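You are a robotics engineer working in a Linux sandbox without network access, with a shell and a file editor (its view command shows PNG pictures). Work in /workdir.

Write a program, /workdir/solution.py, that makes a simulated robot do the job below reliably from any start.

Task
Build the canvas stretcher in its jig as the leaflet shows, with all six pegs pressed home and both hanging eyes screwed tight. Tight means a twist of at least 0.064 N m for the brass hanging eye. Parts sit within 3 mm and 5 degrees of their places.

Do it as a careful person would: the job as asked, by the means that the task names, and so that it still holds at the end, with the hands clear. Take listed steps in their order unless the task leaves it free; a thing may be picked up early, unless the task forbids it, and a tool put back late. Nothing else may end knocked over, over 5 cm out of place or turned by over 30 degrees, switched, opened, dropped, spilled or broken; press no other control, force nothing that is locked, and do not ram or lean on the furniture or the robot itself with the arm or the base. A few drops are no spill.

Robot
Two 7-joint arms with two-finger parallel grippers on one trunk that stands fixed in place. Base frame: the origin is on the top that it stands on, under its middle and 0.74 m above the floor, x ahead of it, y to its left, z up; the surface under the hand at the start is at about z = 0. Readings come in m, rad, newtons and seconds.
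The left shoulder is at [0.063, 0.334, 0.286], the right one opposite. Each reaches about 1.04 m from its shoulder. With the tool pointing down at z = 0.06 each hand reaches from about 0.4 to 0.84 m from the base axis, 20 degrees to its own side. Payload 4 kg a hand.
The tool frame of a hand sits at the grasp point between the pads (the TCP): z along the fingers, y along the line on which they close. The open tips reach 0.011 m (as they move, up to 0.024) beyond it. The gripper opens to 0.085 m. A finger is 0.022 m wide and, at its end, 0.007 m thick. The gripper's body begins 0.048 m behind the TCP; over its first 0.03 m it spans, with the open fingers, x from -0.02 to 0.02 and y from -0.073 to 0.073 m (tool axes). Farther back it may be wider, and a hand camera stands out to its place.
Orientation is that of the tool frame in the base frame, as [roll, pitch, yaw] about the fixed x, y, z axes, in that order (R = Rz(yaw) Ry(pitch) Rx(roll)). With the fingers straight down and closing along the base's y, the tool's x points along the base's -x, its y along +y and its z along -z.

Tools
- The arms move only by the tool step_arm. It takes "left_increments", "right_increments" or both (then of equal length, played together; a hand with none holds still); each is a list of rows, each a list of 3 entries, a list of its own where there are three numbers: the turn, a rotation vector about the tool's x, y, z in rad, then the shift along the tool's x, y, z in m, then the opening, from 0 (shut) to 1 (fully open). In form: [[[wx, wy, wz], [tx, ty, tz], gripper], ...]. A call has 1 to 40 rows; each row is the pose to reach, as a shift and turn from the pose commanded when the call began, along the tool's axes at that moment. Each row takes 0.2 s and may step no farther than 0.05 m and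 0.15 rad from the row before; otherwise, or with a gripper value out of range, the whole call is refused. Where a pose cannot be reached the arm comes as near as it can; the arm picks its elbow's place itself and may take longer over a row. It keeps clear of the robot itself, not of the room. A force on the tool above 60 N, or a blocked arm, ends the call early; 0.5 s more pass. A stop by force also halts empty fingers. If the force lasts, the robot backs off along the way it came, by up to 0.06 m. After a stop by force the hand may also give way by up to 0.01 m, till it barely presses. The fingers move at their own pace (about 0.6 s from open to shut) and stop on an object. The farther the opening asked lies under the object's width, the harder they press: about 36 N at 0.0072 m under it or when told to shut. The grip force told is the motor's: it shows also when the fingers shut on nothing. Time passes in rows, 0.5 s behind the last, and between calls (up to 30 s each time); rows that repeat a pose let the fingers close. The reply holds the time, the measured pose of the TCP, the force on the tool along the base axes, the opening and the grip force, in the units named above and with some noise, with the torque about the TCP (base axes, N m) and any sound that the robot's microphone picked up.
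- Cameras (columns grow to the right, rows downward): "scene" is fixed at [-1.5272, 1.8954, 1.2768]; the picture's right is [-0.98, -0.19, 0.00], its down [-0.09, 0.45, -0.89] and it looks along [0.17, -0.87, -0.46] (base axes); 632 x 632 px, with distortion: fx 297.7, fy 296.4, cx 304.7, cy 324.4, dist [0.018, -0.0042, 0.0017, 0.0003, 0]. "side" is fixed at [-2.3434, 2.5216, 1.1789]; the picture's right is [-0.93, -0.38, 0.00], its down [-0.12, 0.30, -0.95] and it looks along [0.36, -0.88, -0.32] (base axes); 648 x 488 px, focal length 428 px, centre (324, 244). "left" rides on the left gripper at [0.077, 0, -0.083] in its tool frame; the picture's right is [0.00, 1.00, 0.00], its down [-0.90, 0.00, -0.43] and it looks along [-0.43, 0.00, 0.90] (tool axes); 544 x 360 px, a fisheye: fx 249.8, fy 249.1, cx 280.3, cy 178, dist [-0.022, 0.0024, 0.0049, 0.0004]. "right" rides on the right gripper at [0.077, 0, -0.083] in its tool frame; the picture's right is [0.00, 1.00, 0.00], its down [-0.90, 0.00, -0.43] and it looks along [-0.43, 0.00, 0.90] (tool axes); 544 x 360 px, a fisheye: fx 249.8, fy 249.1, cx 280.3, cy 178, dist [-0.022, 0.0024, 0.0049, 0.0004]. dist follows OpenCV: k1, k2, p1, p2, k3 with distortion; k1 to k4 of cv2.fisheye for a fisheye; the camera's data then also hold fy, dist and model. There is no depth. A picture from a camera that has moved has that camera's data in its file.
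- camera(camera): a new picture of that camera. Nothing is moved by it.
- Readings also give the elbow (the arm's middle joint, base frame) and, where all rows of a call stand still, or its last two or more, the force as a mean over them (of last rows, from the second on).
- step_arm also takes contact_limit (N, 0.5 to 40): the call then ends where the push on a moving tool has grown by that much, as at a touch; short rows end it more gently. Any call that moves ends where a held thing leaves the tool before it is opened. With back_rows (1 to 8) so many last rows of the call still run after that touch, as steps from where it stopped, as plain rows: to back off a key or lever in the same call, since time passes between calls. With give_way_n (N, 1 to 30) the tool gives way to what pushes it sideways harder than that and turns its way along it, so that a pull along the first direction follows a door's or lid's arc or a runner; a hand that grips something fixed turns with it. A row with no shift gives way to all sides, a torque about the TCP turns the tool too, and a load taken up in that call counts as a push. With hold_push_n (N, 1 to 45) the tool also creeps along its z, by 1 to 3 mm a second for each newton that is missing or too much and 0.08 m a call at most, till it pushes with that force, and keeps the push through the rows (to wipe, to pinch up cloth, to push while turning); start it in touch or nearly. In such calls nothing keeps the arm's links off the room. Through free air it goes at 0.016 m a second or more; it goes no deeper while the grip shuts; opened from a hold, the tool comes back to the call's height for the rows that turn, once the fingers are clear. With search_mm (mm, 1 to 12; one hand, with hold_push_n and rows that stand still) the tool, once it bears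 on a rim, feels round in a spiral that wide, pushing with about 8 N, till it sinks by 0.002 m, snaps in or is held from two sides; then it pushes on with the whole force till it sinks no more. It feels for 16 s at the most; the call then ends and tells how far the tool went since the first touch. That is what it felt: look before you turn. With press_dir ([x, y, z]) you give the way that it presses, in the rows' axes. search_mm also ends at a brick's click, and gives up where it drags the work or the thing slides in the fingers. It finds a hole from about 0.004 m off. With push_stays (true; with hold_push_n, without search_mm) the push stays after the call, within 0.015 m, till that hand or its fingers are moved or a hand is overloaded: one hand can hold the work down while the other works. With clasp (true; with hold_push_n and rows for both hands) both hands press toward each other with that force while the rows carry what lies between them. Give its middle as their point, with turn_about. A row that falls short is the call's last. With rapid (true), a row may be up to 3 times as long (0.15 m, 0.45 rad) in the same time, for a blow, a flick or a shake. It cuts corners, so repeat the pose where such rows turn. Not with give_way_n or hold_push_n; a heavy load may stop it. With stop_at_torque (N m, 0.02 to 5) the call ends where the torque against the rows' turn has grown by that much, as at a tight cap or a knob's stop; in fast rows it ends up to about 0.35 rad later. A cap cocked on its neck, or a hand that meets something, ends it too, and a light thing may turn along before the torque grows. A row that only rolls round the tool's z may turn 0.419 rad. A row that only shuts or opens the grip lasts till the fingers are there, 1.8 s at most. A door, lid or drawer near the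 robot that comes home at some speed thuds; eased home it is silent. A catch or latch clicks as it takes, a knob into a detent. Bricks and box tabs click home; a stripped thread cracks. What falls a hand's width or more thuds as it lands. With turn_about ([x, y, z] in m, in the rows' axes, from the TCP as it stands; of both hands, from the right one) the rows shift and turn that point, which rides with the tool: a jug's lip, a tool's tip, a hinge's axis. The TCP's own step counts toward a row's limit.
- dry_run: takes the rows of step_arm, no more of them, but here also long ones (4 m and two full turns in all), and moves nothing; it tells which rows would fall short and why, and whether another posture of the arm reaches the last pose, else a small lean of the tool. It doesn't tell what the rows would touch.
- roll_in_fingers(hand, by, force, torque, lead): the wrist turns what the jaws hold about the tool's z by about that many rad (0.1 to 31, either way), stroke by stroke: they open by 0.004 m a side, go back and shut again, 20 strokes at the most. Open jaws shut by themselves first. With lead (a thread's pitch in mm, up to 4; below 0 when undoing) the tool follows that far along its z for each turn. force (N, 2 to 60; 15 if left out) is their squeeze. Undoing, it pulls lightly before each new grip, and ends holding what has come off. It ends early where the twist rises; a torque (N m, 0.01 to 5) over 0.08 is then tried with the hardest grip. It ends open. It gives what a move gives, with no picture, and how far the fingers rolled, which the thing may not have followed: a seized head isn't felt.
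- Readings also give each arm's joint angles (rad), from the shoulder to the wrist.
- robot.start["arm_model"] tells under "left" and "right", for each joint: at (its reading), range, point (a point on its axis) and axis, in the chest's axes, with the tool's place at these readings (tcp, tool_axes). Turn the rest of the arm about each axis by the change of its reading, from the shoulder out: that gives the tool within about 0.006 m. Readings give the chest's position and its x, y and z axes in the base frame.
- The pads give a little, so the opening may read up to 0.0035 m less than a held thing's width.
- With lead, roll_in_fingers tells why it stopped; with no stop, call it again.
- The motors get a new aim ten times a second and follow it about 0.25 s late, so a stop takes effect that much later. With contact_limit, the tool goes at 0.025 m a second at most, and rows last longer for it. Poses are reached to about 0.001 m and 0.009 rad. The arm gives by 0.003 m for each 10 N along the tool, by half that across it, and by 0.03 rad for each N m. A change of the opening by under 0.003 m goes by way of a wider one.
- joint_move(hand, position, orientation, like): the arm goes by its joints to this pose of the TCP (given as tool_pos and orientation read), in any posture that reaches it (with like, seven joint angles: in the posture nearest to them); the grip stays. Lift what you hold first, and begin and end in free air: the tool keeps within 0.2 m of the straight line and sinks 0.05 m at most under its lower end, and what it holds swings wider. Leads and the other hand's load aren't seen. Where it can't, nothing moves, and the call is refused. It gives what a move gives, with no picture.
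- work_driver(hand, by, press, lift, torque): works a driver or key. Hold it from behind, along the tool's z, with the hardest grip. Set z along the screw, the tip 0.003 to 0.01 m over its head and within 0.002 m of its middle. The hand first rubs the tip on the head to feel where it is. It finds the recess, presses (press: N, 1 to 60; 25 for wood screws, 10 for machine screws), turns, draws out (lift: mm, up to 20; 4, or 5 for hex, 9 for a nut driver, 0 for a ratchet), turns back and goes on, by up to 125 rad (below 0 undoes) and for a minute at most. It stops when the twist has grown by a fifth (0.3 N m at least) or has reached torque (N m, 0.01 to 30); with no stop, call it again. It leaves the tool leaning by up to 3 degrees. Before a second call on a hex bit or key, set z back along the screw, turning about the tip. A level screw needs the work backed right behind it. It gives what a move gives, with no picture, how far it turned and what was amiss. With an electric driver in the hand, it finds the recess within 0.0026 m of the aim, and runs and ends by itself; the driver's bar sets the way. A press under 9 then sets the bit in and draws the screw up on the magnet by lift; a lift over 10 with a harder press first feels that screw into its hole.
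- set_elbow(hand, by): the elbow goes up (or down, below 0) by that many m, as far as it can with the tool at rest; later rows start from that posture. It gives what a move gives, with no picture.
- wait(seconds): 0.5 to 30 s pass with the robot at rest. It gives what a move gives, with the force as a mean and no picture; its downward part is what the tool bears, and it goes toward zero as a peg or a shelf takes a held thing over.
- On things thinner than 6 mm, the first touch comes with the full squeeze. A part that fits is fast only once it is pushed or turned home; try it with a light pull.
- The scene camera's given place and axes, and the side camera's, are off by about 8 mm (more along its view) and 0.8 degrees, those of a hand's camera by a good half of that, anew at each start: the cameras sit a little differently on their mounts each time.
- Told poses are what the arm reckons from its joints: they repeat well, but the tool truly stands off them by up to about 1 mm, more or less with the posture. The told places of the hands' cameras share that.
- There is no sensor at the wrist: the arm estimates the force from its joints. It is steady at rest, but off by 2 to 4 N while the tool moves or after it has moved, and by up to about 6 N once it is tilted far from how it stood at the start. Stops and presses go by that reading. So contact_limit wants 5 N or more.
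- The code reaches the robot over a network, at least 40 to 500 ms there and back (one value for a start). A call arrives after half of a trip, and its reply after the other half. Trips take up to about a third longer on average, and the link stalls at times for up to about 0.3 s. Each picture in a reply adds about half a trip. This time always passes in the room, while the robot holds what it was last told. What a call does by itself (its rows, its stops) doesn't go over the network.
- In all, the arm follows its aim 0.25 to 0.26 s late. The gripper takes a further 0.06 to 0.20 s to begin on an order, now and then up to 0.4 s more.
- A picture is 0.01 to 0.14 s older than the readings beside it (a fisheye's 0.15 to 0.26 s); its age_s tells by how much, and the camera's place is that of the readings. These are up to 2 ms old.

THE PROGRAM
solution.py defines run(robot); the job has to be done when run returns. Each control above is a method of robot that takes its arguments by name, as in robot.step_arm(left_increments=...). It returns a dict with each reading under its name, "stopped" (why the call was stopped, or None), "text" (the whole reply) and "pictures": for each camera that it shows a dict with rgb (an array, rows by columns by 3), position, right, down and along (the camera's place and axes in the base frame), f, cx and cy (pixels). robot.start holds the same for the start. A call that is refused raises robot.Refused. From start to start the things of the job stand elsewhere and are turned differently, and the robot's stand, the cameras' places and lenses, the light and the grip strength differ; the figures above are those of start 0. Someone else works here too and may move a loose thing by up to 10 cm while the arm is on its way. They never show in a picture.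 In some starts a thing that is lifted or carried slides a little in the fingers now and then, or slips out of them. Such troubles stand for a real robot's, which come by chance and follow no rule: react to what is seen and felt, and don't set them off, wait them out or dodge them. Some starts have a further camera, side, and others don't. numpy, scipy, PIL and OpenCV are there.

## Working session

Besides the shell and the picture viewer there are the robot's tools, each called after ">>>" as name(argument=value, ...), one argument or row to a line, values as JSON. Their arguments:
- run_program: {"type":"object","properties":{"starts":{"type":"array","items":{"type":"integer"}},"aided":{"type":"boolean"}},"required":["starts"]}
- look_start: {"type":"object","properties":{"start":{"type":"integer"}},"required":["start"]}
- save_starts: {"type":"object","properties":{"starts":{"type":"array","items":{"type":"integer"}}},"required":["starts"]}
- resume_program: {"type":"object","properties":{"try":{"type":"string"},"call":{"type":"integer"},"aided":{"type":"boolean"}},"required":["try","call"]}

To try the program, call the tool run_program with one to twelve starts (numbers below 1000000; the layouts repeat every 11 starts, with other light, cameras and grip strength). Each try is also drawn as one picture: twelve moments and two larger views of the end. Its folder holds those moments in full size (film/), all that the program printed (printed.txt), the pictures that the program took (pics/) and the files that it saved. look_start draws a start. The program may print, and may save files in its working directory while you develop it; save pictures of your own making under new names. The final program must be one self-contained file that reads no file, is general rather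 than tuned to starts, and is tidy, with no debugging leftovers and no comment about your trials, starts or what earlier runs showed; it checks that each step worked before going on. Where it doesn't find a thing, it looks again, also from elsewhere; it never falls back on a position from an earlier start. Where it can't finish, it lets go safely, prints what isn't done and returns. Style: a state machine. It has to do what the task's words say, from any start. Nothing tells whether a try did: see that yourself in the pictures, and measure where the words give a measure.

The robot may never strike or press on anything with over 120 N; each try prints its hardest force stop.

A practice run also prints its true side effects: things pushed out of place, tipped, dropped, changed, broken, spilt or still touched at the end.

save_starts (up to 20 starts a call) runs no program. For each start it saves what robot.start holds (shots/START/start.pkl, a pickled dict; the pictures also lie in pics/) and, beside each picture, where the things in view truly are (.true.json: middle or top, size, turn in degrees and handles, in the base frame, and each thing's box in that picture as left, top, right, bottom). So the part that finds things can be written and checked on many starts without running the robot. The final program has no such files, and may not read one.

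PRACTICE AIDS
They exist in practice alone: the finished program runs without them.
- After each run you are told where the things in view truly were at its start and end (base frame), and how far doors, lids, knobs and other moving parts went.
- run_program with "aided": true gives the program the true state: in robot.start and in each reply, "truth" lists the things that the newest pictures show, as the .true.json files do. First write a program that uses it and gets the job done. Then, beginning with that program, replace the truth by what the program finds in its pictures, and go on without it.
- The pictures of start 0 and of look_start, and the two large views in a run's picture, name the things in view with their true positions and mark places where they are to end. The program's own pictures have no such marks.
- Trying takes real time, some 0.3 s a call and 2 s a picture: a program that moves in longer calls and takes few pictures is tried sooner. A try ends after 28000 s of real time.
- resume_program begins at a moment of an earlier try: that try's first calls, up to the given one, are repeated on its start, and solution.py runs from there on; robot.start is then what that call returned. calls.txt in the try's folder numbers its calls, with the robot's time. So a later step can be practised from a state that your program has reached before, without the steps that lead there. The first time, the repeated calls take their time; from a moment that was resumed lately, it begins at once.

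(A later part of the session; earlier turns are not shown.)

```bash
cd /workdir; ls; ls dev runs | head -100; wc -l dev/s*.py
```

```text
dev
pics
runs
shots
solution.py
start0
dev:
base.py
build.py
cal0.py
ds.py
ed.py
lib.py
mont.py
probe.py
proxy.py
py
s1_geometry.py
s2_arm.py
s3_camera.py
s4_shapes.py
s5_finders.py
s6_scene.py
s7_grasps.py
s8_hands.py
s9_job.py
show
vis0.py
x1.py
x2.py
x3.py
x4.py
xbase.py
xs.py
xs2.py

runs:
002_start0
003_start0
003_start10
003_start6
004_start0
005_start0
006_start0
007_start0
008_start0
009_start0
010_start0
011_start0
012_start0
013_start13
013_start14
013_start15
013_start16
013_start17
013_start18
013_start19
013_start20
013_start21
013_start22
013_start23
014_start18
015_start22
016_start22
017_start22
018_start14
018_start17
018_start19
018_start21
   139 dev/s1_geometry.py
   375 dev/s2_arm.py
   213 dev/s3_camera.py
   135 dev/s4_shapes.py
   268 dev/s5_finders.py
   164 dev/s6_scene.py
   241 dev/s7_grasps.py
   139 dev/s8_hands.py
   346 dev/s9_job.py
  2020 total
```

```bash
cd /workdir; cat dev/s9_job.py
```

```text
# ------------------------------------------------------------------------------------- the job

PATIENCE = 30           # setbacks after which the job is given up
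PEG_TOP = FRAME_TOP - SHANK[PEG] + PEG.size[2]
PRESS_FORCE = 25
PITCH, THREAD_TURNS = 0.00165, 3
TWIST = 0.12            # N m, well above what counts as tight
ROUND_THE_RING = 0.034  # an opening in which an eye's ring can turn freely

# Where a tip is tried round the seen hole, in mm: along the camera's view, in which a single
# picture tells least, and across it. There is a new look before each row.
PROBES = [[(0, 0), (1.5, 0), (-1.5, 0), (0, 1.3), (0, -1.3)],
          [(0, 0), (3, 0), (-3, 0), (1.5, 1.3), (1.5, -1.3), (-1.5, 1.3), (-1.5, -1.3)],
          [(0, 0), (4.5, 0), (-4.5, 0), (3, 1.3), (3, -1.3), (-3, 1.3), (-3, -1.3)]]


class Job:
    """The state machine. Each state is a method that returns the next state, or raises Trouble.

    survey -> choose -> (examine) -> plan -> pick -> lay_bar -> check_bar -> choose
                                                  -> insert -> press or screw -> choose
                                                  -> set_down -> choose
    Trouble leads to recover, and from there to set_down, survey or choose.
    """

    def __init__(self, robot):
        self.scene = Scene()
        self.hands = Hands(robot, self.scene)
        self.first_views = [self.hands.view_of(arm, robot.start) for arm in (self.hands.arm, self.hands.other)]
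        self.thing = self.grasp = self.seat = None
        self.setbacks = 0
        self.outdated = True        # whether the bench has to be surveyed before the next step
        self.tried_spots, self.tried_grasps = [], []
        self.turned = dict.fromkeys(HOLES, 0.0)
        self.chance = np.random.default_rng(0)

    def run(self):
        state = self.survey
        while state:
            try:
                state = state()
            except Trouble as trouble:
                print(f"{state.__name__}: {trouble}")
                self.note(trouble)
                state = self.recover if self.setbacks < PATIENCE else self.give_up

    def note(self, trouble):
        self.setbacks += 1
        self.outdated |= isinstance(trouble, Surprise)
        if self.thing:
            self.tried_spots.append(self.thing.centre)
        if self.grasp:
            self.tried_grasps.append(self.grasp.pose)

    def survey(self):
        """Looks over the whole bench with both hands; after a setback, from other places."""
        hands, views, self.first_views = self.hands, self.first_views, []
        self.thing = self.grasp = None
        stray = np.array([0.04, 0.04, 25, 8]) * (self.setbacks > 0)
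        for arm in (hands.arm, hands.other):
            hands.use(arm)
            hands.survey(views, lambda: stray * self.chance.uniform(-1, 1, 4))
        self.scene.read(views)
        self.outdated = False
        return self.choose

    def choose(self):
        """Takes the leaflet's next step, and the thing to do it with."""
        scene, self.thing, self.grasp = self.scene, None, None
        if self.outdated:
            return self.survey
        to_do = [seat for seat in SEATS if seat not in scene.done]
        if not to_do:
            return self.finish
        kind = to_do[0].kind
        for self.seat in to_do:
            if self.seat.kind is kind and self.seat in scene.filled:
                return self.press if kind is PEG else self.screw
        things = [thing for thing in scene.loose if thing.kind is kind]
        if not things and self.setbacks:
            things = [thing for thing in scene.hints if thing.kind is kind and not self.tries_at(thing)]
        if not things:
            raise Surprise(f"no {kind.name} is to be seen")
        self.thing = min(things, key=lambda thing: self.tries_at(thing) - thing.quality)
        return self.examine if kind in SHANK else self.plan

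    def tries_at(self, thing):
        return sum(np.linalg.norm(spot - thing.centre) < 0.015 for spot in self.tried_spots)

    def examine(self):
        """Looks closely from two sides at how a small part lies."""
        scene, hands, part = self.scene, self.hands, self.thing
        hands.use(hands.nearest(part.centre)[0])
        views = []
        for _ in range(2):
            views.append(hands.look(*close_views(part, scene.boxes(part), views)))
        scene.forget(part)
        scene.follow(views)
        seen = find_part(views, part.kind, part.centre, scene.boxes(), 0.02)
        if seen is None or seen.quality < SURE:
            raise Trouble(f"the {part.kind.name} is not where it was seen")
        self.thing = seen
        scene.loose.append(seen)
        return self.plan

    def plan(self):
        """Finds a grasp; a small part that cannot go in as it can be gripped is laid aside first."""
        hands, thing = self.hands, self.thing
        for arm in hands.nearest(thing.centre):
            hands.use(arm)
            for direct in (True, False) if thing.kind in SHANK else (True,):
                self.grasp = plan_grasp(self.scene, arm, hands.other, thing, direct, self.tried_grasps)
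                if self.grasp:
                    self.seat = self.grasp.seat
                    return self.pick
        raise Trouble(f"no hand gets at the {thing.kind.name}")

    def pick(self):
        """Looks once more from above, grips and lifts."""
        scene, hands, arm, grasp, kind = self.scene, self.hands, self.hands.arm, self.grasp, self.thing.kind
        arm.set_gap(grasp.gap)
        arm.travel(hands.planner(), grasp.posture, raised(grasp.pose, HOVER))
        seen = scene.seen_again(hands.snap(), grasp.thing, self.thing)
        grasp.thing, grasp.pose = seen, seen.pose @ inverse(grasp.held.pose)
        arm.go(raised(grasp.pose, 0.03))
        if arm.touch_down(grasp.pose, -0.005) < 0.007:
            arm.settle(raised(grasp.pose, 0.005), 0.0008)
            arm.touch_down(grasp.pose, 0.003 if kind is EYE else 0.001)
        if arm.pose[2, 3] > grasp.pose[2, 3] + 0.003:
            raise Surprise(f"something is in the way at the {kind.name}")
        arm.set_gap(0)
        if not hands.grips(grasp.width):
            arm.set_gap(grasp.gap)
            raise (Trouble if kind in SHANK else Surprise)(f"the fingers missed the {kind.name}")
        off = (inverse(arm.pose) @ grasp.pose)[:3, 3]
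        hands.held = grasp.held.carried(frame(off * [1, 0, 1]))
        scene.forget(self.thing)
        if arm.rise(HOVER) or not hands.grips(grasp.width):
            raise Surprise(f"the {kind.name} did not come up")
        if self.seat is None:
            return self.set_down
        return self.right_eye if lies_flat(grasp.thing) else self.insert if kind in SHANK else self.lay_bar

    def right_eye(self):
        """Turns an eye that was gripped lying so that it points along the fingers."""
        hands, planner = self.hands, self.hands.planner()
        way = righting_way(self.scene, planner, hands.held)
        if way is None:
            raise NoWay("the hand cannot get to the brace to right the eye")
        best, start, posture = way
        hands.arm.travel(planner, posture, start)
        self.scene.follow([hands.regard()], hands.load.boxes)
        if hands.arm.go(*righting_paths(self.scene.jig.pose, hands.held)[best], step=0.008, contact_limit=20):
            raise Trouble("the eye was lost or caught at the brace")
        hands.held = in_line(hands.held)
        return self.insert

    def lay_bar(self):
        """Lowers the bar into its seat, and lets go once it has sunk all the way."""
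        scene, hands, arm = self.scene, self.hands, self.hands.arm
        hands.carry(self.grasp.width, self.seat)
        for _ in range(3):
            view = hands.regard()
            scene.follow([view], hands.load.boxes)
            goal = min(seat_goals(scene, hands.held, self.seat)[0], key=lambda goal: swing_between(goal, arm.pose))
            arm.settle(raised(goal, 0.014), swing=0.004, tries=3)
            if arm.touch_down(goal, 0.003) > 0.002:
                arm.go(arm.aim, rest=2, hold_push_n=10, search_mm=3)
            if arm.pose[2, 3] < goal[2, 3] + 0.0025 and hands.grips(self.grasp.width):
                hands.let_go(self.grasp.width + RELEASE)
                scene.filled[self.seat] = self.seat
                return self.check_bar
            arm.rise(goal[2, 3] + ABOVE_SEAT - arm.aim[2, 3])
        raise Trouble(f"the {self.seat.kind.name} does not sink into its seat")

    def check_bar(self):
        """Looks from the side, where a bar that rides up on something shows."""
        place = self.scene.place(self.seat)
        sides = heading(place.pose[:3, 1]) + np.array([0, np.pi])
        view = self.hands.look(*views_about(place.centre, 0.26, sides, 30 * DEG))
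        self.scene.follow([view])
        if not self.scene.bar_in([view], self.seat):
            raise Surprise(f"the {place.kind.name} does not lie in its seat")
        self.scene.done.add(self.seat)
        return self.choose

    def insert(self):
        """Stands the peg or eye in its hole, trying round the seen place until the tip sinks in."""
        scene, hands, arm, kind = self.scene, self.hands, self.hands.arm, self.seat.kind
        hands.carry(kind.width, self.seat)
        for probes in PROBES:
            view = hands.regard()
            mouth = scene.hole_in(view, self.seat, hands.load.boxes)
            goal = level(*mouth, heading(hands.load.pose[:3, 0])) @ inverse(hands.held.pose)
            ahead = unit((mouth - view.eye) * [1, 1, 0])
            for forth, aside in probes:
                spot = moved(goal, 0.001 * (forth * ahead + aside * np.cross(Z, ahead)))
                arm.settle(raised(spot, 0.003))
                height = arm.touch_down(spot, SET_IN[kind] + 0.002)
                if not hands.grips(kind.width):
                    raise Trouble(f"the {kind.name} has slipped in the fingers")
                if height < -0.005:
                    scene.fill(self.seat, hands.let_go(kind.width + RELEASE))
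                    self.turned[self.seat] = 0.0
                    return self.choose
                arm.rise(0.003 - min(height, 0))
                goal = raised(goal, max(height, 0))
            arm.rise(ABOVE_HOLE - 0.003)
        raise Trouble(f"the {kind.name} does not go into its hole")

    def hover_over_hole(self, gap, height, yaws):
        """Brings an upright hand above the hole, from where it can come down to this height."""
        hands, (x, y, _) = self.hands, self.scene.place(self.seat).centre
        goals = np.array([level(x, y, height, yaw) @ DOWN for yaw in yaws])
        for arm in (hands.arm, hands.other):
            hands.use(arm)
            arm.set_gap(gap)
            with contextlib.suppress(NoWay):
                return hands.reach(raised(goals, 0.04), ends=goals)
        raise Trouble(f"no hand gets at the {self.seat.kind.name} in its hole")

    def standing_part(self, views):
        part = self.scene.part_in(views, self.seat)
        if part is None:
            self.scene.empty(self.seat)
            raise Surprise(f"the {self.seat.kind.name} does not stand in its hole")
        return part

    def press(self):
        """Pushes the peg home with the shut finger tips."""
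        scene, hands = self.scene, self.hands
        self.hover_over_hole(0, PEG_TOP + tip_reach(0), FULL_TURN)
        arm, view = hands.arm, hands.snap()
        self.standing_part([view])
        x, y, _ = scene.hole_in(view, self.seat)
        goal = frame((x, y, PEG_TOP + tip_reach(0)), arm.aim[:3, :3])
        arm.go(raised(goal, 0.016))
        arm.touch_down(goal, 0.002)
        arm.go(arm.aim, rest=8, hold_push_n=PRESS_FORCE)
        proud = arm.pose[2, 3] - goal[2, 3]
        arm.rise(HOVER)
        if abs(proud) > 0.002:
            raise Trouble(f"the peg's head stands {1000 * proud:.0f} mm off its home")
        scene.filled[self.seat] = self.seat
        scene.done.add(self.seat)
        return self.choose

    def screw(self):
        """Turns the eye in by half turns, then in short strokes until the twist has risen."""
        goal = self.straddle_eye()
        arm, seat, stroke = self.hands.arm, self.seat, 0.0
        while self.turned[seat] < 2 * np.pi * (THREAD_TURNS + 3):
            free = 2 * np.pi * THREAD_TURNS - 1.0 - self.turned[seat]
            by = min(free, np.pi) if free > 0.5 else 0.5
            if stroke + by > np.pi + 0.7:
                arm.set_gap(ROUND_THE_RING)
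                arm.roll(-np.pi)
                stroke -= np.pi
                arm.settle(self.ring_grip(goal) @ turn(stroke * Z), 0.0008, tries=1)
            before, grip = arm.pose, dict(torque=0.08) if free > 0.5 else dict(torque=TWIST, force=30)
            reply = arm.call("roll_in_fingers", hand=arm.name, by=by, lead=1000 * PITCH, **grip)
            arm.aim, arm.opening = arm.pose, arm.gap
            gained = by + rotvec_of((inverse(before @ turn(by * Z)) @ arm.pose)[:3, :3])[2]
            stroke, self.turned[seat] = stroke + gained, self.turned[seat] + max(gained, 0.2)
            if "twist at the wrist rose" in reply["text"] and grip["torque"] == TWIST:
                arm.set_gap(ROUND_THE_RING)
                arm.rise(HOVER)
                self.scene.filled[seat] = Thing(EYE, seat.pose)
                self.scene.done.add(seat)
                return self.choose
        self.turned[seat] = 0.0
        arm.set_gap(ROUND_THE_RING)
        raise Trouble("the eye turns without getting tight")

    def ring_grip(self, pose):
        """The pose at the height at which the pads cover the ring, as far in as the eye is now."""
        depth = min(SET_IN[EYE] + PITCH * self.turned[self.seat] / (2 * np.pi), SHANK[EYE])
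        return raised(pose, FRAME_TOP - depth + EYE.hold - 0.006 + tip_reach(0) - pose[2, 3])

    def straddle_eye(self):
        """Sets the open jaws round the ring, on the eye's axis, with the wrist wound back."""
        scene, hands = self.scene, self.hands
        yaw = heading(scene.filled[self.seat].carried(scene.jig.pose).pose[:3, 0])
        self.hover_over_hole(ROUND_THE_RING, self.ring_grip(DOWN)[2, 3], (yaw, yaw + np.pi))
        arm, views = hands.arm, [hands.snap()]
        wound_back = hands.arm.wrist_roll < 0
        arm.roll(np.pi if wound_back else -np.pi)
        views.append(hands.snap())
        if wound_back:
            arm.roll(-np.pi)
        eye = self.standing_part(views)
        mouth = np.mean([scene.hole_in(view, self.seat) for view in views], 0)
        goal = min((self.ring_grip(level(*mouth, heading(eye.pose[:3, 0]) + half) @ DOWN) for half in (0, np.pi)),
                   key=lambda goal: swing_between(goal, arm.pose))
        arm.go(raised(goal, 0.03))
        if arm.touch_down(goal, 0) > 0.003:
            raise Trouble("something is in the way at the eye")
        arm.settle(goal)
        return goal

    def set_down(self):
        """Lays a small part on a free spot, where it can be gripped better; puts a bar back."""
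        hands, arm, grasp = self.hands, self.hands.arm, self.grasp
        if hands.held.kind in SHANK:
            goal, gap = hands.carry(grasp.width, None), grasp.width + RELEASE
        else:
            goal, gap = grasp.thing.pose @ inverse(hands.held.pose), grasp.gap
            hands.reach(raised(goal, HOVER)[None], ends=goal[None])
        arm.touch_down(goal, 0.001)
        if arm.gap < 0.002:
            raise Surprise(f"the {hands.held.kind.name} has slipped out of the fingers")
        self.scene.loose.append(hands.let_go(gap))
        self.setbacks += 0.5
        return self.choose

    def recover(self):
        """Gets the hand clear, and empty."""
        hands = self.hands
        hands.get_clear()
        if hands.held and hands.arm.gap > 0.002:
            return self.set_down
        if hands.held:
            hands.held, self.outdated = None, True
        return self.choose

    def finish(self):
        self.hands.park()
        print("The stretcher is built: bars seated, six pegs pressed home, both eyes tight.")

    def give_up(self):
        """Sets down what the hand holds, gets clear and tells what is left to do."""
        hands = self.hands
        with contextlib.suppress(Trouble):
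            if hands.held:
                hands.arm.touch_down(raised(hands.arm.aim, tip_reach(0) - hands.arm.aim[2, 3]), 0)
                hands.let_go(hands.arm.gap + RELEASE)
            hands.get_clear()
            hands.park()
        left = [seat.kind.name for seat in SEATS if seat not in self.scene.done]
        print("Not done:", ", ".join(f"{left.count(name)} x {name}" for name in dict.fromkeys(left)) or "parking the arm")


def run(robot):
    Job(robot).run()
```

```bash
cd /workdir; cat dev/s1_geometry.py dev/s2_arm.py
```

```text
"""Builds the canvas stretcher in its jig: long bars, short bars, brace, six pegs, two hanging eyes.

The job is a state machine (class Job, at the end). It rests on three layers: a model of the arms
that plans clear paths, hand cameras that calibrate themselves, and finders that fit the shapes of
the parts to the pictures. Lengths are in metres, angles in radians, poses are 4 x 4 matrices.
"""
import contextlib
import itertools
from dataclasses import dataclass, field

import cv2
import numpy as np
from scipy.ndimage import gaussian_filter1d, maximum_filter
from scipy.optimize import least_squares
from scipy.spatial.transform import Rotation

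# ------------------------------------------------------------------------------------- geometry

X, Y, Z = np.eye(3)
DEG = np.pi / 180


def unit(v):
    v = np.asarray(v, float)
    return v / (np.linalg.norm(v, axis=-1, keepdims=True) + 1e-12)


def frame(origin=(0, 0, 0), axes=np.eye(3)):
    pose = np.eye(4)
    pose[:3, :3], pose[:3, 3] = axes, origin
    return pose


def turn(rotvec):
    return frame(axes=Rotation.from_rotvec(rotvec).as_matrix())


def level(x, y, z, yaw=0.0):
    return frame((x, y, z)) @ turn(yaw * Z)


def along(origin, z_axis, y_hint):
    """The frame at origin with this z axis, and its y axis as near to the hint as it can be."""
    z = unit(z_axis)
    x = unit(np.cross(y_hint, z))
    return frame(origin, np.array([x, np.cross(z, x), z]).T)


def inverse(pose):
    return frame(-pose[:3, :3].T @ pose[:3, 3], pose[:3, :3].T)


def apply(pose, points):
    return np.asarray(points, float) @ pose[:3, :3].T + pose[:3, 3]


def moved(pose, offset):
    """The pose shifted along the base axes."""
    return frame(offset) @ pose


def raised(poses, height):
    return moved(poses, height * Z)


def rotvec_of(axes):
    return Rotation.from_matrix(axes).as_rotvec()


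def between(a, b, t):
    """The pose at the share t of the straight way from a to b."""
    step = inverse(a) @ b
    return a @ frame(t * step[:3, 3]) @ turn(t * rotvec_of(step[:3, :3]))


def distance(a, b):
    return float(np.linalg.norm(a[:3, 3] - b[:3, 3]))


def swing_between(a, b):
    return float(np.linalg.norm(rotvec_of(a[:3, :3].T @ b[:3, :3])))


def angle(u, v):
    return float(np.arccos(np.clip(unit(u) @ unit(v), -1, 1)))


def heading(direction):
    return float(np.arctan2(direction[1], direction[0]))


def compass(yaw):
    return np.array([np.cos(yaw), np.sin(yaw), 0.0])


def grid(*values):
    return np.array(list(itertools.product(*values)), float)


@dataclass(eq=False)
class Box:
    pose: np.ndarray
    half: tuple

    def distance(self, points):
        """Signed distance of the points from the box."""
        out = np.abs((points - self.pose[:3, 3]) @ self.pose[:3, :3]) - self.half
        return np.linalg.norm(np.maximum(out, 0), axis=-1) + np.minimum(out.max(-1), 0)

    def hides(self, eye, points, margin=-0.001):
        """Which of the sight lines from the eye to the points pass through the box, grown by the margin."""
        start, half = (eye - self.pose[:3, 3]) @ self.pose[:3, :3], np.array(self.half) + margin
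        way = (points - eye) @ self.pose[:3, :3] + 1e-12
        low, high = (-half - start) / way, (half - start) / way
        enter, leave = np.minimum(low, high).max(-1), np.maximum(low, high).min(-1)
        return (enter < leave) & (enter < 1) & (leave > 0)

    def corners(self):
        return apply(self.pose, grid(*[(-h, h) for h in self.half]))


def slab(pose, xs, ys, zs):
    """The box that spans these ranges in the axes of the pose."""
    spans = np.array([xs, ys, zs], float)
    return Box(pose @ frame(spans.mean(1)), np.abs(spans[:, 1] - spans[:, 0]) / 2)


class Trouble(Exception):
    """A step did not work; the state machine gets the hand clear and decides what comes next."""


class NoWay(Trouble):
    """The working arm has no posture or no path for a move; nothing has moved."""


class Surprise(Trouble):
    """The bench is not as it was known, so it has to be surveyed again."""


# ------------------------------------------------------------------------------------- the arms

FULL_GAP = 0.085
FINGER_HALF_WIDTH = 0.011
JOINT_MARGIN = np.array([0.05, 0.05, 0.05, 0.03, 0.05, 0.04, 0.06])
LEAST_ELBOW_BEND = 0.3
COLUMN_RADIUS = 0.048
TOUCH_FORCE = 6
POLE = [slab(np.eye(4), (-0.2, 0.025), (-0.025, 0.025), (0, 0.9)),
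        slab(np.eye(4), (-0.09, 0.078), (-0.055, 0.055), (0, 0.115))]


def tip_reach(gap):
    """How far the finger tips stand beyond the TCP: they swing forward as they close."""
    link = 0.057
    return 0.024 - link + np.sqrt(link ** 2 - (gap / 2 - 0.005) ** 2)


def finger_points(gap):
    """Points on the outside of both finger ends, in the tool frame."""
    rows = [(x, side * (gap / 2 + back * thickness), tip_reach(gap) - depth)
            for depth, thickness in ((0, 0.007), (0.004, 0.007), (0.009, 0.008), (0.015, 0.012),
                                     (0.024, 0.013), (0.034, 0.014))
            for x in np.linspace(-FINGER_HALF_WIDTH, FINGER_HALF_WIDTH, 4)
            for back in (0, 1) for side in (-1, 1)]
    return np.array(rows)


def hand_balls(gap, tips=True):
    """The hand from its finger tips to the wrist, as rows of x, y, z, radius in the tool frame."""
    tip = tip_reach(gap)
    one_side = [(0, gap / 2 + 0.008, tip - 0.044, 0.014), (0, gap / 2 + 0.018, tip - 0.056, 0.017),
                (0, 0.044 + 0.17 * gap, -0.062, 0.019), (0, 0.05 + 0.08 * gap, -0.078, 0.019),
                (0, 0.014, -0.076, 0.03), (0.06, 0.024, -0.155, 0.026)]
    if tips:
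        one_side += [(x, gap / 2 + 0.004, tip - depth, 0.006)
                     for x in (-0.006, 0.006) for depth in (0.005, 0.022)]
    balls = [(x, side * y, z, r) for x, y, z, r in one_side for side in (-1, 1)]
    balls += [(0, 0, z, 0.04) for z in np.arange(-0.12, -0.29, -0.032)]
    balls += [(-0.038, 0, -0.102, 0.027), (0.082, 0, -0.101, 0.022), (0.052, 0, -0.118, 0.012)]
    return np.array(balls)


def place_balls(poses, balls):
    return balls[:, :3] @ poses[:, :3, :3].transpose(0, 2, 1) + poses[:, None, :3, 3]


def box_clearance(centres, radii, boxes):
    """For each set of balls, the least gap to any of the boxes."""
    least = np.full(len(centres), 1.0)
    for box in boxes:
        least = np.minimum(least, (box.distance(centres) - radii).min(1))
    return least


def ball_clearance(centres, radii, others, other_radii):
    """For each set of balls, the least gap to its (or the one) set of other balls."""
    squares = ((centres ** 2).sum(-1)[..., None] + (others ** 2).sum(-1)[..., None, :]
               - 2 * centres @ np.swapaxes(others, -1, -2))
    return (np.sqrt(np.maximum(squares, 0)) - radii[:, None] - other_radii).min((1, 2))


class Chain:
    """Kinematics of one arm; every method takes a batch of postures."""

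    LINK_RADII = np.array([0.058] * 8 + [0.048] * 6)

    def __init__(self, model, chest):
        self.rest = np.array(model["at"])
        self.low, self.high = np.array(model["range"]).T + [JOINT_MARGIN, -JOINT_MARGIN]
        self.low[3] = LEAST_ELBOW_BEND
        self.points = np.array(model["point"]) + chest
        self.axes = unit(model["axis"])
        self.tool = frame(model["tcp"] + chest, Rotation.from_matrix(np.array(model["tool_axes"]).T).as_matrix())
        self.foot = self.points[0] * [1, 1, 0]
        self.column = grid([self.foot[0]], [self.foot[1]], np.linspace(0, self.points[1, 2], 13), [COLUMN_RADIUS])

    def forward(self, postures):
        """Tool poses, and a point on and the direction of each joint's axis."""
        change = np.atleast_2d(postures) - self.rest
        poses = np.tile(np.eye(4), (len(change), 1, 1))
        points, axes = np.zeros((2, len(change), 7, 3))
        for j, (point, axis) in enumerate(zip(self.points, self.axes)):
            points[:, j] = poses[:, :3, :3] @ point + poses[:, :3, 3]
            axes[:, j] = poses[:, :3, :3] @ axis
            twist = np.zeros((4, 4))
            twist[:3, :3] = np.cross(np.eye(3), axis)
            twist[:3, 3] = np.cross(point, axis)
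            a = change[:, j, None, None]
            poses = poses @ (np.eye(4) + np.sin(a) * twist + (1 - np.cos(a)) * (twist @ twist))
        return poses @ self.tool, points, axes

    def solve(self, goals, seeds, rounds=25):
        """Postures near the seeds that reach the goals, and which of them do."""
        postures = np.clip(seeds, self.low, self.high)
        for _ in range(rounds):
            poses, points, axes = self.forward(postures)
            error = np.c_[goals[:, :3, 3] - poses[:, :3, 3],
                          0.3 * rotvec_of(goals[:, :3, :3] @ poses[:, :3, :3].transpose(0, 2, 1))]
            reached = np.linalg.norm(error, axis=1) < 0.001
            if reached.all():
                break
            slopes = np.concatenate([np.cross(axes, poses[:, None, :3, 3] - points), 0.3 * axes], 2)
            for _ in range(2):
                square = slopes.transpose(0, 2, 1) @ slopes + 1e-4 * np.eye(6)
                step = (slopes @ np.linalg.solve(square, error[..., None]))[..., 0]
                slopes[((postures >= self.high) & (step > 0)) | ((postures <= self.low) & (step < 0))] = 0
            step /= np.maximum(1, np.abs(step).max(1, keepdims=True) / 0.4)
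            postures = np.clip(postures + step, self.low, self.high)
        return postures, reached

    def links(self, points):
        """Centres of the balls that stand for the upper arm and the forearm."""
        shoulder, elbow, wrist = points[:, 1, None], points[:, 3, None], points[:, 5, None]
        return np.concatenate([shoulder + np.linspace(0, 1, 8)[:, None] * (elbow - shoulder),
                               elbow + np.linspace(1 / 6, 1, 6)[:, None] * (wrist - elbow)], 1)

    def body(self, posture):
        """The column, the links and the open hand as rows of x, y, z, radius."""
        poses, points, _ = self.forward(posture)
        hand = hand_balls(FULL_GAP)
        return np.r_[self.column, np.c_[self.links(points)[0], self.LINK_RADII], np.c_[place_balls(poses, hand)[0], hand[:, 3]]]

    def seeds(self, goals, count):
        """For each goal, rough elbow-up postures that face it, with elbow and wrist varied."""
        wrists = goals[:, :3, 3] - 0.3 * goals[:, :3, 2] - self.points[1]
        facing = np.arctan2(wrists[:, 1], wrists[:, 0]) * np.sign(self.axes[0, 2])
        spread = np.random.default_rng(0).uniform(-1, 1, (count, 7))
        seeds = np.tile([0, 0.6, 0, 1.6, 0, 0.9, 0] + spread * [0.3, 0.3, 1.3, 0.4, 1.2, 0.7, 2.8], (len(goals), 1, 1))
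        seeds[..., 0] += facing[:, None]
        return seeds


class Planner:
    """Finds postures and joint paths for one arm that keep clear of the robot and of the room."""

    TRAVEL_MARGIN = 0.012
    SELF_MARGIN = 0.008

    def __init__(self, arm, other, boxes, gap, load=None):
        """load: balls (in the tool frame) of what the hand carries."""
        self.arm, self.chain, self.boxes = arm, arm.chain, boxes
        self.tall = [box for box in boxes if box.corners()[:, 2].max() > 0.08]
        self.carrying = load is not None
        self.balls = hand_balls(gap) if load is None else np.r_[hand_balls(gap), load]
        robot = np.r_[arm.chain.column, other.chain.body(other.posture)]
        self.robot, self.robot_radii = robot[:, :3], robot[:, 3]

    def body_clearance(self, poses, points):
        """The least gap from the arm to the robot itself, and from its links to the room."""
        hand, links, radii = place_balls(poses, self.balls), self.chain.links(points), self.balls[:, 3]
        own = len(self.chain.column)
        gaps = [ball_clearance(hand, radii, self.robot, self.robot_radii),
                ball_clearance(hand, radii, links[:, :6], Chain.LINK_RADII[:6]),
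                ball_clearance(links, Chain.LINK_RADII, self.robot[own:], self.robot_radii[own:]) - 0.015,
                box_clearance(np.concatenate([hand, links], 1), np.r_[radii, Chain.LINK_RADII], POLE),
                box_clearance(links, Chain.LINK_RADII, self.tall) - 0.01,
                (links[..., 2] - Chain.LINK_RADII).min(1) - 0.07]
        return np.min(gaps, 0)

    def clearance(self, postures):
        poses, points, _ = self.chain.forward(postures)
        hand, radii = place_balls(poses, self.balls), self.balls[:, 3]
        return np.min([self.body_clearance(poses, points), box_clearance(hand, radii, self.boxes),
                       (hand[..., 2] - radii).min(1)], 0)

    def hand_clearance(self, poses, gaps):
        """The least gap from the hand alone to the room and the columns, true to the finger tips."""
        body = hand_balls(max(gaps), tips=False)
        centres, columns = place_balls(poses, body), slice(2 * len(self.chain.column))
        least = ball_clearance(centres, body[:, 3], self.robot[columns], self.robot_radii[columns]) - self.SELF_MARGIN
        tips = place_balls(poses, np.vstack([finger_points(gap) for gap in gaps]))
        for points, radii in ((tips, 0), (centres, body[:, 3] + 0.003)):
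            least = np.minimum(least, (points[..., 2] - radii).min(1))
            for box in self.boxes + POLE:
                if box.distance(points[:, ::7]).min() < np.max(radii) + 0.04:
                    alive = least > 0
                    least[alive] = np.minimum(least[alive], box_clearance(points[alive], radii, [box]))
        return least

    def postures(self, starts, ends=None, near=None, count=10):
        """For each start pose, the best posture from which the tool can go straight on to the end
        pose, and its cost (infinite where there is none)."""
        near = self.arm.posture if near is None else near
        seeds = self.chain.seeds(starts, count)
        seeds[:, 0] = near
        postures, good = self.chain.solve(np.repeat(starts, count, 0), seeds.reshape(-1, 7))
        index = np.flatnonzero(good)
        cost = np.full(len(postures), np.inf)
        if len(index):
            first = last = postures[index]
            room = self.clearance(first)
            fine = room > self.SELF_MARGIN
            if ends is not None:
                last, reached = self.chain.solve(ends[index // count], first, 12)
                poses, points, _ = self.chain.forward(last)
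                room = np.minimum(room, self.body_clearance(poses, points))
                steady = np.abs(last - first).max(1) < 0.8 + swing_between(starts[0], ends[0])
                fine &= reached & steady & (room > self.SELF_MARGIN)
            slack = np.min([np.minimum(q - self.chain.low, self.chain.high - q) for q in (first, last)], 0)
            costs = (0.3 * np.abs(first - near).max(1) + 0.05 * np.abs(first - near).sum(1)
                     + np.exp(-slack / 0.08).sum(1) + np.exp(-room / 0.012)
                     + 0.5 * np.maximum(np.abs(first[:, [2, 4]]) - 1.6, 0).sum(1)
                     + 2 * np.maximum(0.25 - last[:, 5], 0))
            cost[index] = np.where(fine, costs, np.inf)
        best = cost.reshape(-1, count).argmin(1) + count * np.arange(len(starts))
        return postures[best], cost[best]

    def route(self, goal):
        """Postures to pass through on the way to the goal posture, or None."""
        start = self.arm.posture
        ends = np.array([start, goal])
        end_room = np.minimum(self.clearance(ends), self.TRAVEL_MARGIN) - 0.002
        end_heights = self.chain.forward(ends)[0][:, 2, 3]

        def clear(a, b, ceiling=1.0):
            way = np.linspace(a, b, int(np.abs(b - a).max() / 0.025) + 2)
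            away = np.abs(way[:, None] - ends).max(2)
            needed = np.minimum(self.TRAVEL_MARGIN, (end_room + 0.03 * away).min(1))
            tool = self.chain.forward(way)[0][:, :3, 3]
            sag = min(tool[0, 2], tool[-1, 2]) - tool[:, 2].min()
            bow = np.linalg.norm(tool - np.linspace(tool[0], tool[-1], len(tool)), axis=1).max()
            return (sag < 0.04 and bow < 0.15 and tool[:, 2].max() < ceiling
                    and (self.clearance(way) > needed).all())

        for rise in (0.03, 0.07, 0.15) if self.carrying else (1.0,):
            ceiling = end_heights.max() + rise
            if clear(start, goal, ceiling):
                return [goal]
            for path in self.bowed_paths(start, goal, min(rise, 0.12) - 0.015):
                if all(clear(a, b, ceiling) for a, b in zip(path, path[1:])):
                    return self.shortened(path, lambda a, b: clear(a, b, ceiling))
        path = self.random_path(start, goal, clear)
        return path and self.shortened(path, clear)

    def bowed_paths(self, start, goal, rise):
        """Paths on which the tool keeps its attitude and bows up and aside from the straight line."""
        a, b = self.chain.forward([start, goal])[0]
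        shares = np.linspace(0, 1, int(max(np.abs(goal - start).max() / 0.35, distance(a, b) / 0.08)) + 3)[1:-1]
        seeds = start + np.outer(shares, goal - start)
        swung = self.chain.forward(seeds)[0]
        aside = np.cross(Z, unit((b - a)[:3, 3] * [1, 1, 0]))
        for offset, up in itertools.product((0, 0.06, -0.06, 0.13, -0.13, 0.2, -0.2), (rise / 2, rise)):
            goals = [along((1 - t) * a[:3, 3] + t * b[:3, 3] + np.sin(np.pi * t) * offset * aside + up * Z,
                           (1 - t) * a[:3, 2] + t * b[:3, 2], pose[:3, 1]) for t, pose in zip(shares, swung)]
            postures, reached = self.chain.solve(np.array(goals), seeds, 15)
            path = [start, *postures[reached], goal]
            if np.abs(np.diff(path, axis=0)).max() < 1.2:
                yield path

    def random_path(self, start, goal, clear):
        """Two trees of postures grow from both ends until they meet."""
        rng = np.random.default_rng(1)
        trees = [[[start]], [[goal]]]
        for attempt in range(400):
            middle = start + rng.random() * (goal - start)
            target = np.clip(middle + rng.normal(0, 0.3 + attempt / 400, 7), self.chain.low, self.chain.high)
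            tips = []
            for tree in trees[::1 if attempt % 2 else -1]:
                branch = min(tree, key=lambda path: np.linalg.norm(path[-1] - target))
                while (step := np.abs(target - branch[-1]).max()) > 1e-9:
                    following = branch[-1] + (target - branch[-1]) * min(1, 0.5 / step)
                    if not clear(branch[-1], following):
                        break
                    branch = branch + [following]
                    tree.append(branch)
                target = branch[-1]
                tips.append(branch)
            if np.allclose(tips[0][-1], tips[1][-1]):
                from_start, from_goal = tips[::1 if attempt % 2 else -1]
                return from_start + from_goal[-2::-1]
        return None

    @staticmethod
    def shortened(path, clear):
        """The path without its start and without the postures that it can do without."""
        kept, i = [], 0
        while i < len(path) - 1:
            i = next(j for j in range(len(path) - 1, i, -1) if j == i + 1 or clear(path[i], path[j]))
            kept.append(path[i])
        return kept


class Arm:
    """One arm with its gripper and camera: sends the calls and keeps track of what was commanded."""

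    def __init__(self, robot, name, readings):
        self.robot, self.name, self.readings = robot, name, readings
        self.chain = Chain(robot.start["arm_model"][name], np.array(robot.start["chest position"]))
        self.aim = self.pose
        self.opening = self.gap
        self.camera_fix, self.cast = np.zeros(6), None

    @property
    def pose(self):
        axes = Rotation.from_euler("xyz", self.readings[self.name + "_orientation"]).as_matrix()
        return frame(self.readings[self.name + "_tool_pos"], axes)

    @property
    def posture(self):
        return np.array(self.readings[self.name + "_joint angles"])

    @property
    def gap(self):
        return self.readings[self.name + "_finger_gap"]

    @property
    def wrist_roll(self):
        """How far the last joint is turned about the tool's z."""
        return self.posture[6] * np.sign(self.chain.axes[6] @ self.chain.tool[:3, 2])

    def call(self, control, **arguments):
        try:
            reply = getattr(self.robot, control)(**arguments)
        except self.robot.Refused as refusal:
            raise Trouble(f"{control} was refused: {refusal}") from None
        self.readings.update(reply)
        return reply

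    def go(self, *goals, step=0.02, rest=0, **options):
        """Straight through the goals, then still for so many rows. Returns what stopped it, if anything."""
        rows, last, opening = [], self.aim, float(np.clip(self.opening / FULL_GAP, 0, 1))
        for goal in goals:
            count = int(max(distance(last, goal) / step, swing_between(last, goal) / 0.14)) + 1
            for share in np.arange(1, count + 1) / count:
                row = inverse(self.aim) @ between(last, goal, share)
                rows.append([rotvec_of(row[:3, :3]).tolist(), row[:3, 3].tolist(), opening])
            last = goal
        reply = self.call("step_arm", **{self.name + "_increments": rows + rows[-1:] * rest}, **options)
        followed = not (reply["stopped"] or "hold_push_n" in options or "out of reach" in reply["text"])
        self.aim = goals[-1] if followed else self.pose
        return reply["stopped"]

    def touch_down(self, goal, beyond):
        """Gently down to the goal and a little beyond, or till it touches. Returns how far above the goal it ends."""
        self.go(raised(goal, -beyond), step=max(0.002, distance(self.aim, goal) / 25), contact_limit=TOUCH_FORCE)
        return self.pose[2, 3] - goal[2, 3]

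    def rise(self, height):
        return self.go(raised(self.aim, height))

    def roll(self, by):
        self.go(self.aim @ turn(by / 2 * Z), self.aim @ turn(by * Z))

    def settle(self, goal, within=0.0005, swing=0.015, tries=2):
        """Goes to the goal and takes up what the joints leave over."""
        self.go(goal, rest=1)
        for _ in range(tries):
            if distance(self.pose, goal) < within and swing_between(self.pose, goal) < swing:
                break
            self.go(between(self.aim, self.aim @ inverse(self.pose) @ goal, 0.7), rest=1)

    def set_gap(self, gap):
        if gap != self.opening:
            self.opening = gap
            self.go(self.aim)

    def swing(self, posture, pose=None):
        """By the joints to the posture, or to the pose in the posture nearest to it."""
        pose = self.chain.forward(posture)[0][0] if pose is None else pose
        reply = self.call("joint_move", hand=self.name, position=pose[:3, 3].tolist(), like=posture.tolist(),
                          orientation=Rotation.from_matrix(pose[:3, :3]).as_euler("xyz").tolist())
        self.aim = self.pose if reply["stopped"] else pose
        if reply["stopped"]:
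            raise Trouble(reply["stopped"])

    def travel(self, planner, posture, pose=None):
        path = planner.route(posture)
        if not path:
            raise NoWay(f"no clear path for the {self.name} arm")
        for waypoint in path[:-1]:
            self.swing(waypoint)
        self.swing(path[-1], pose)
```

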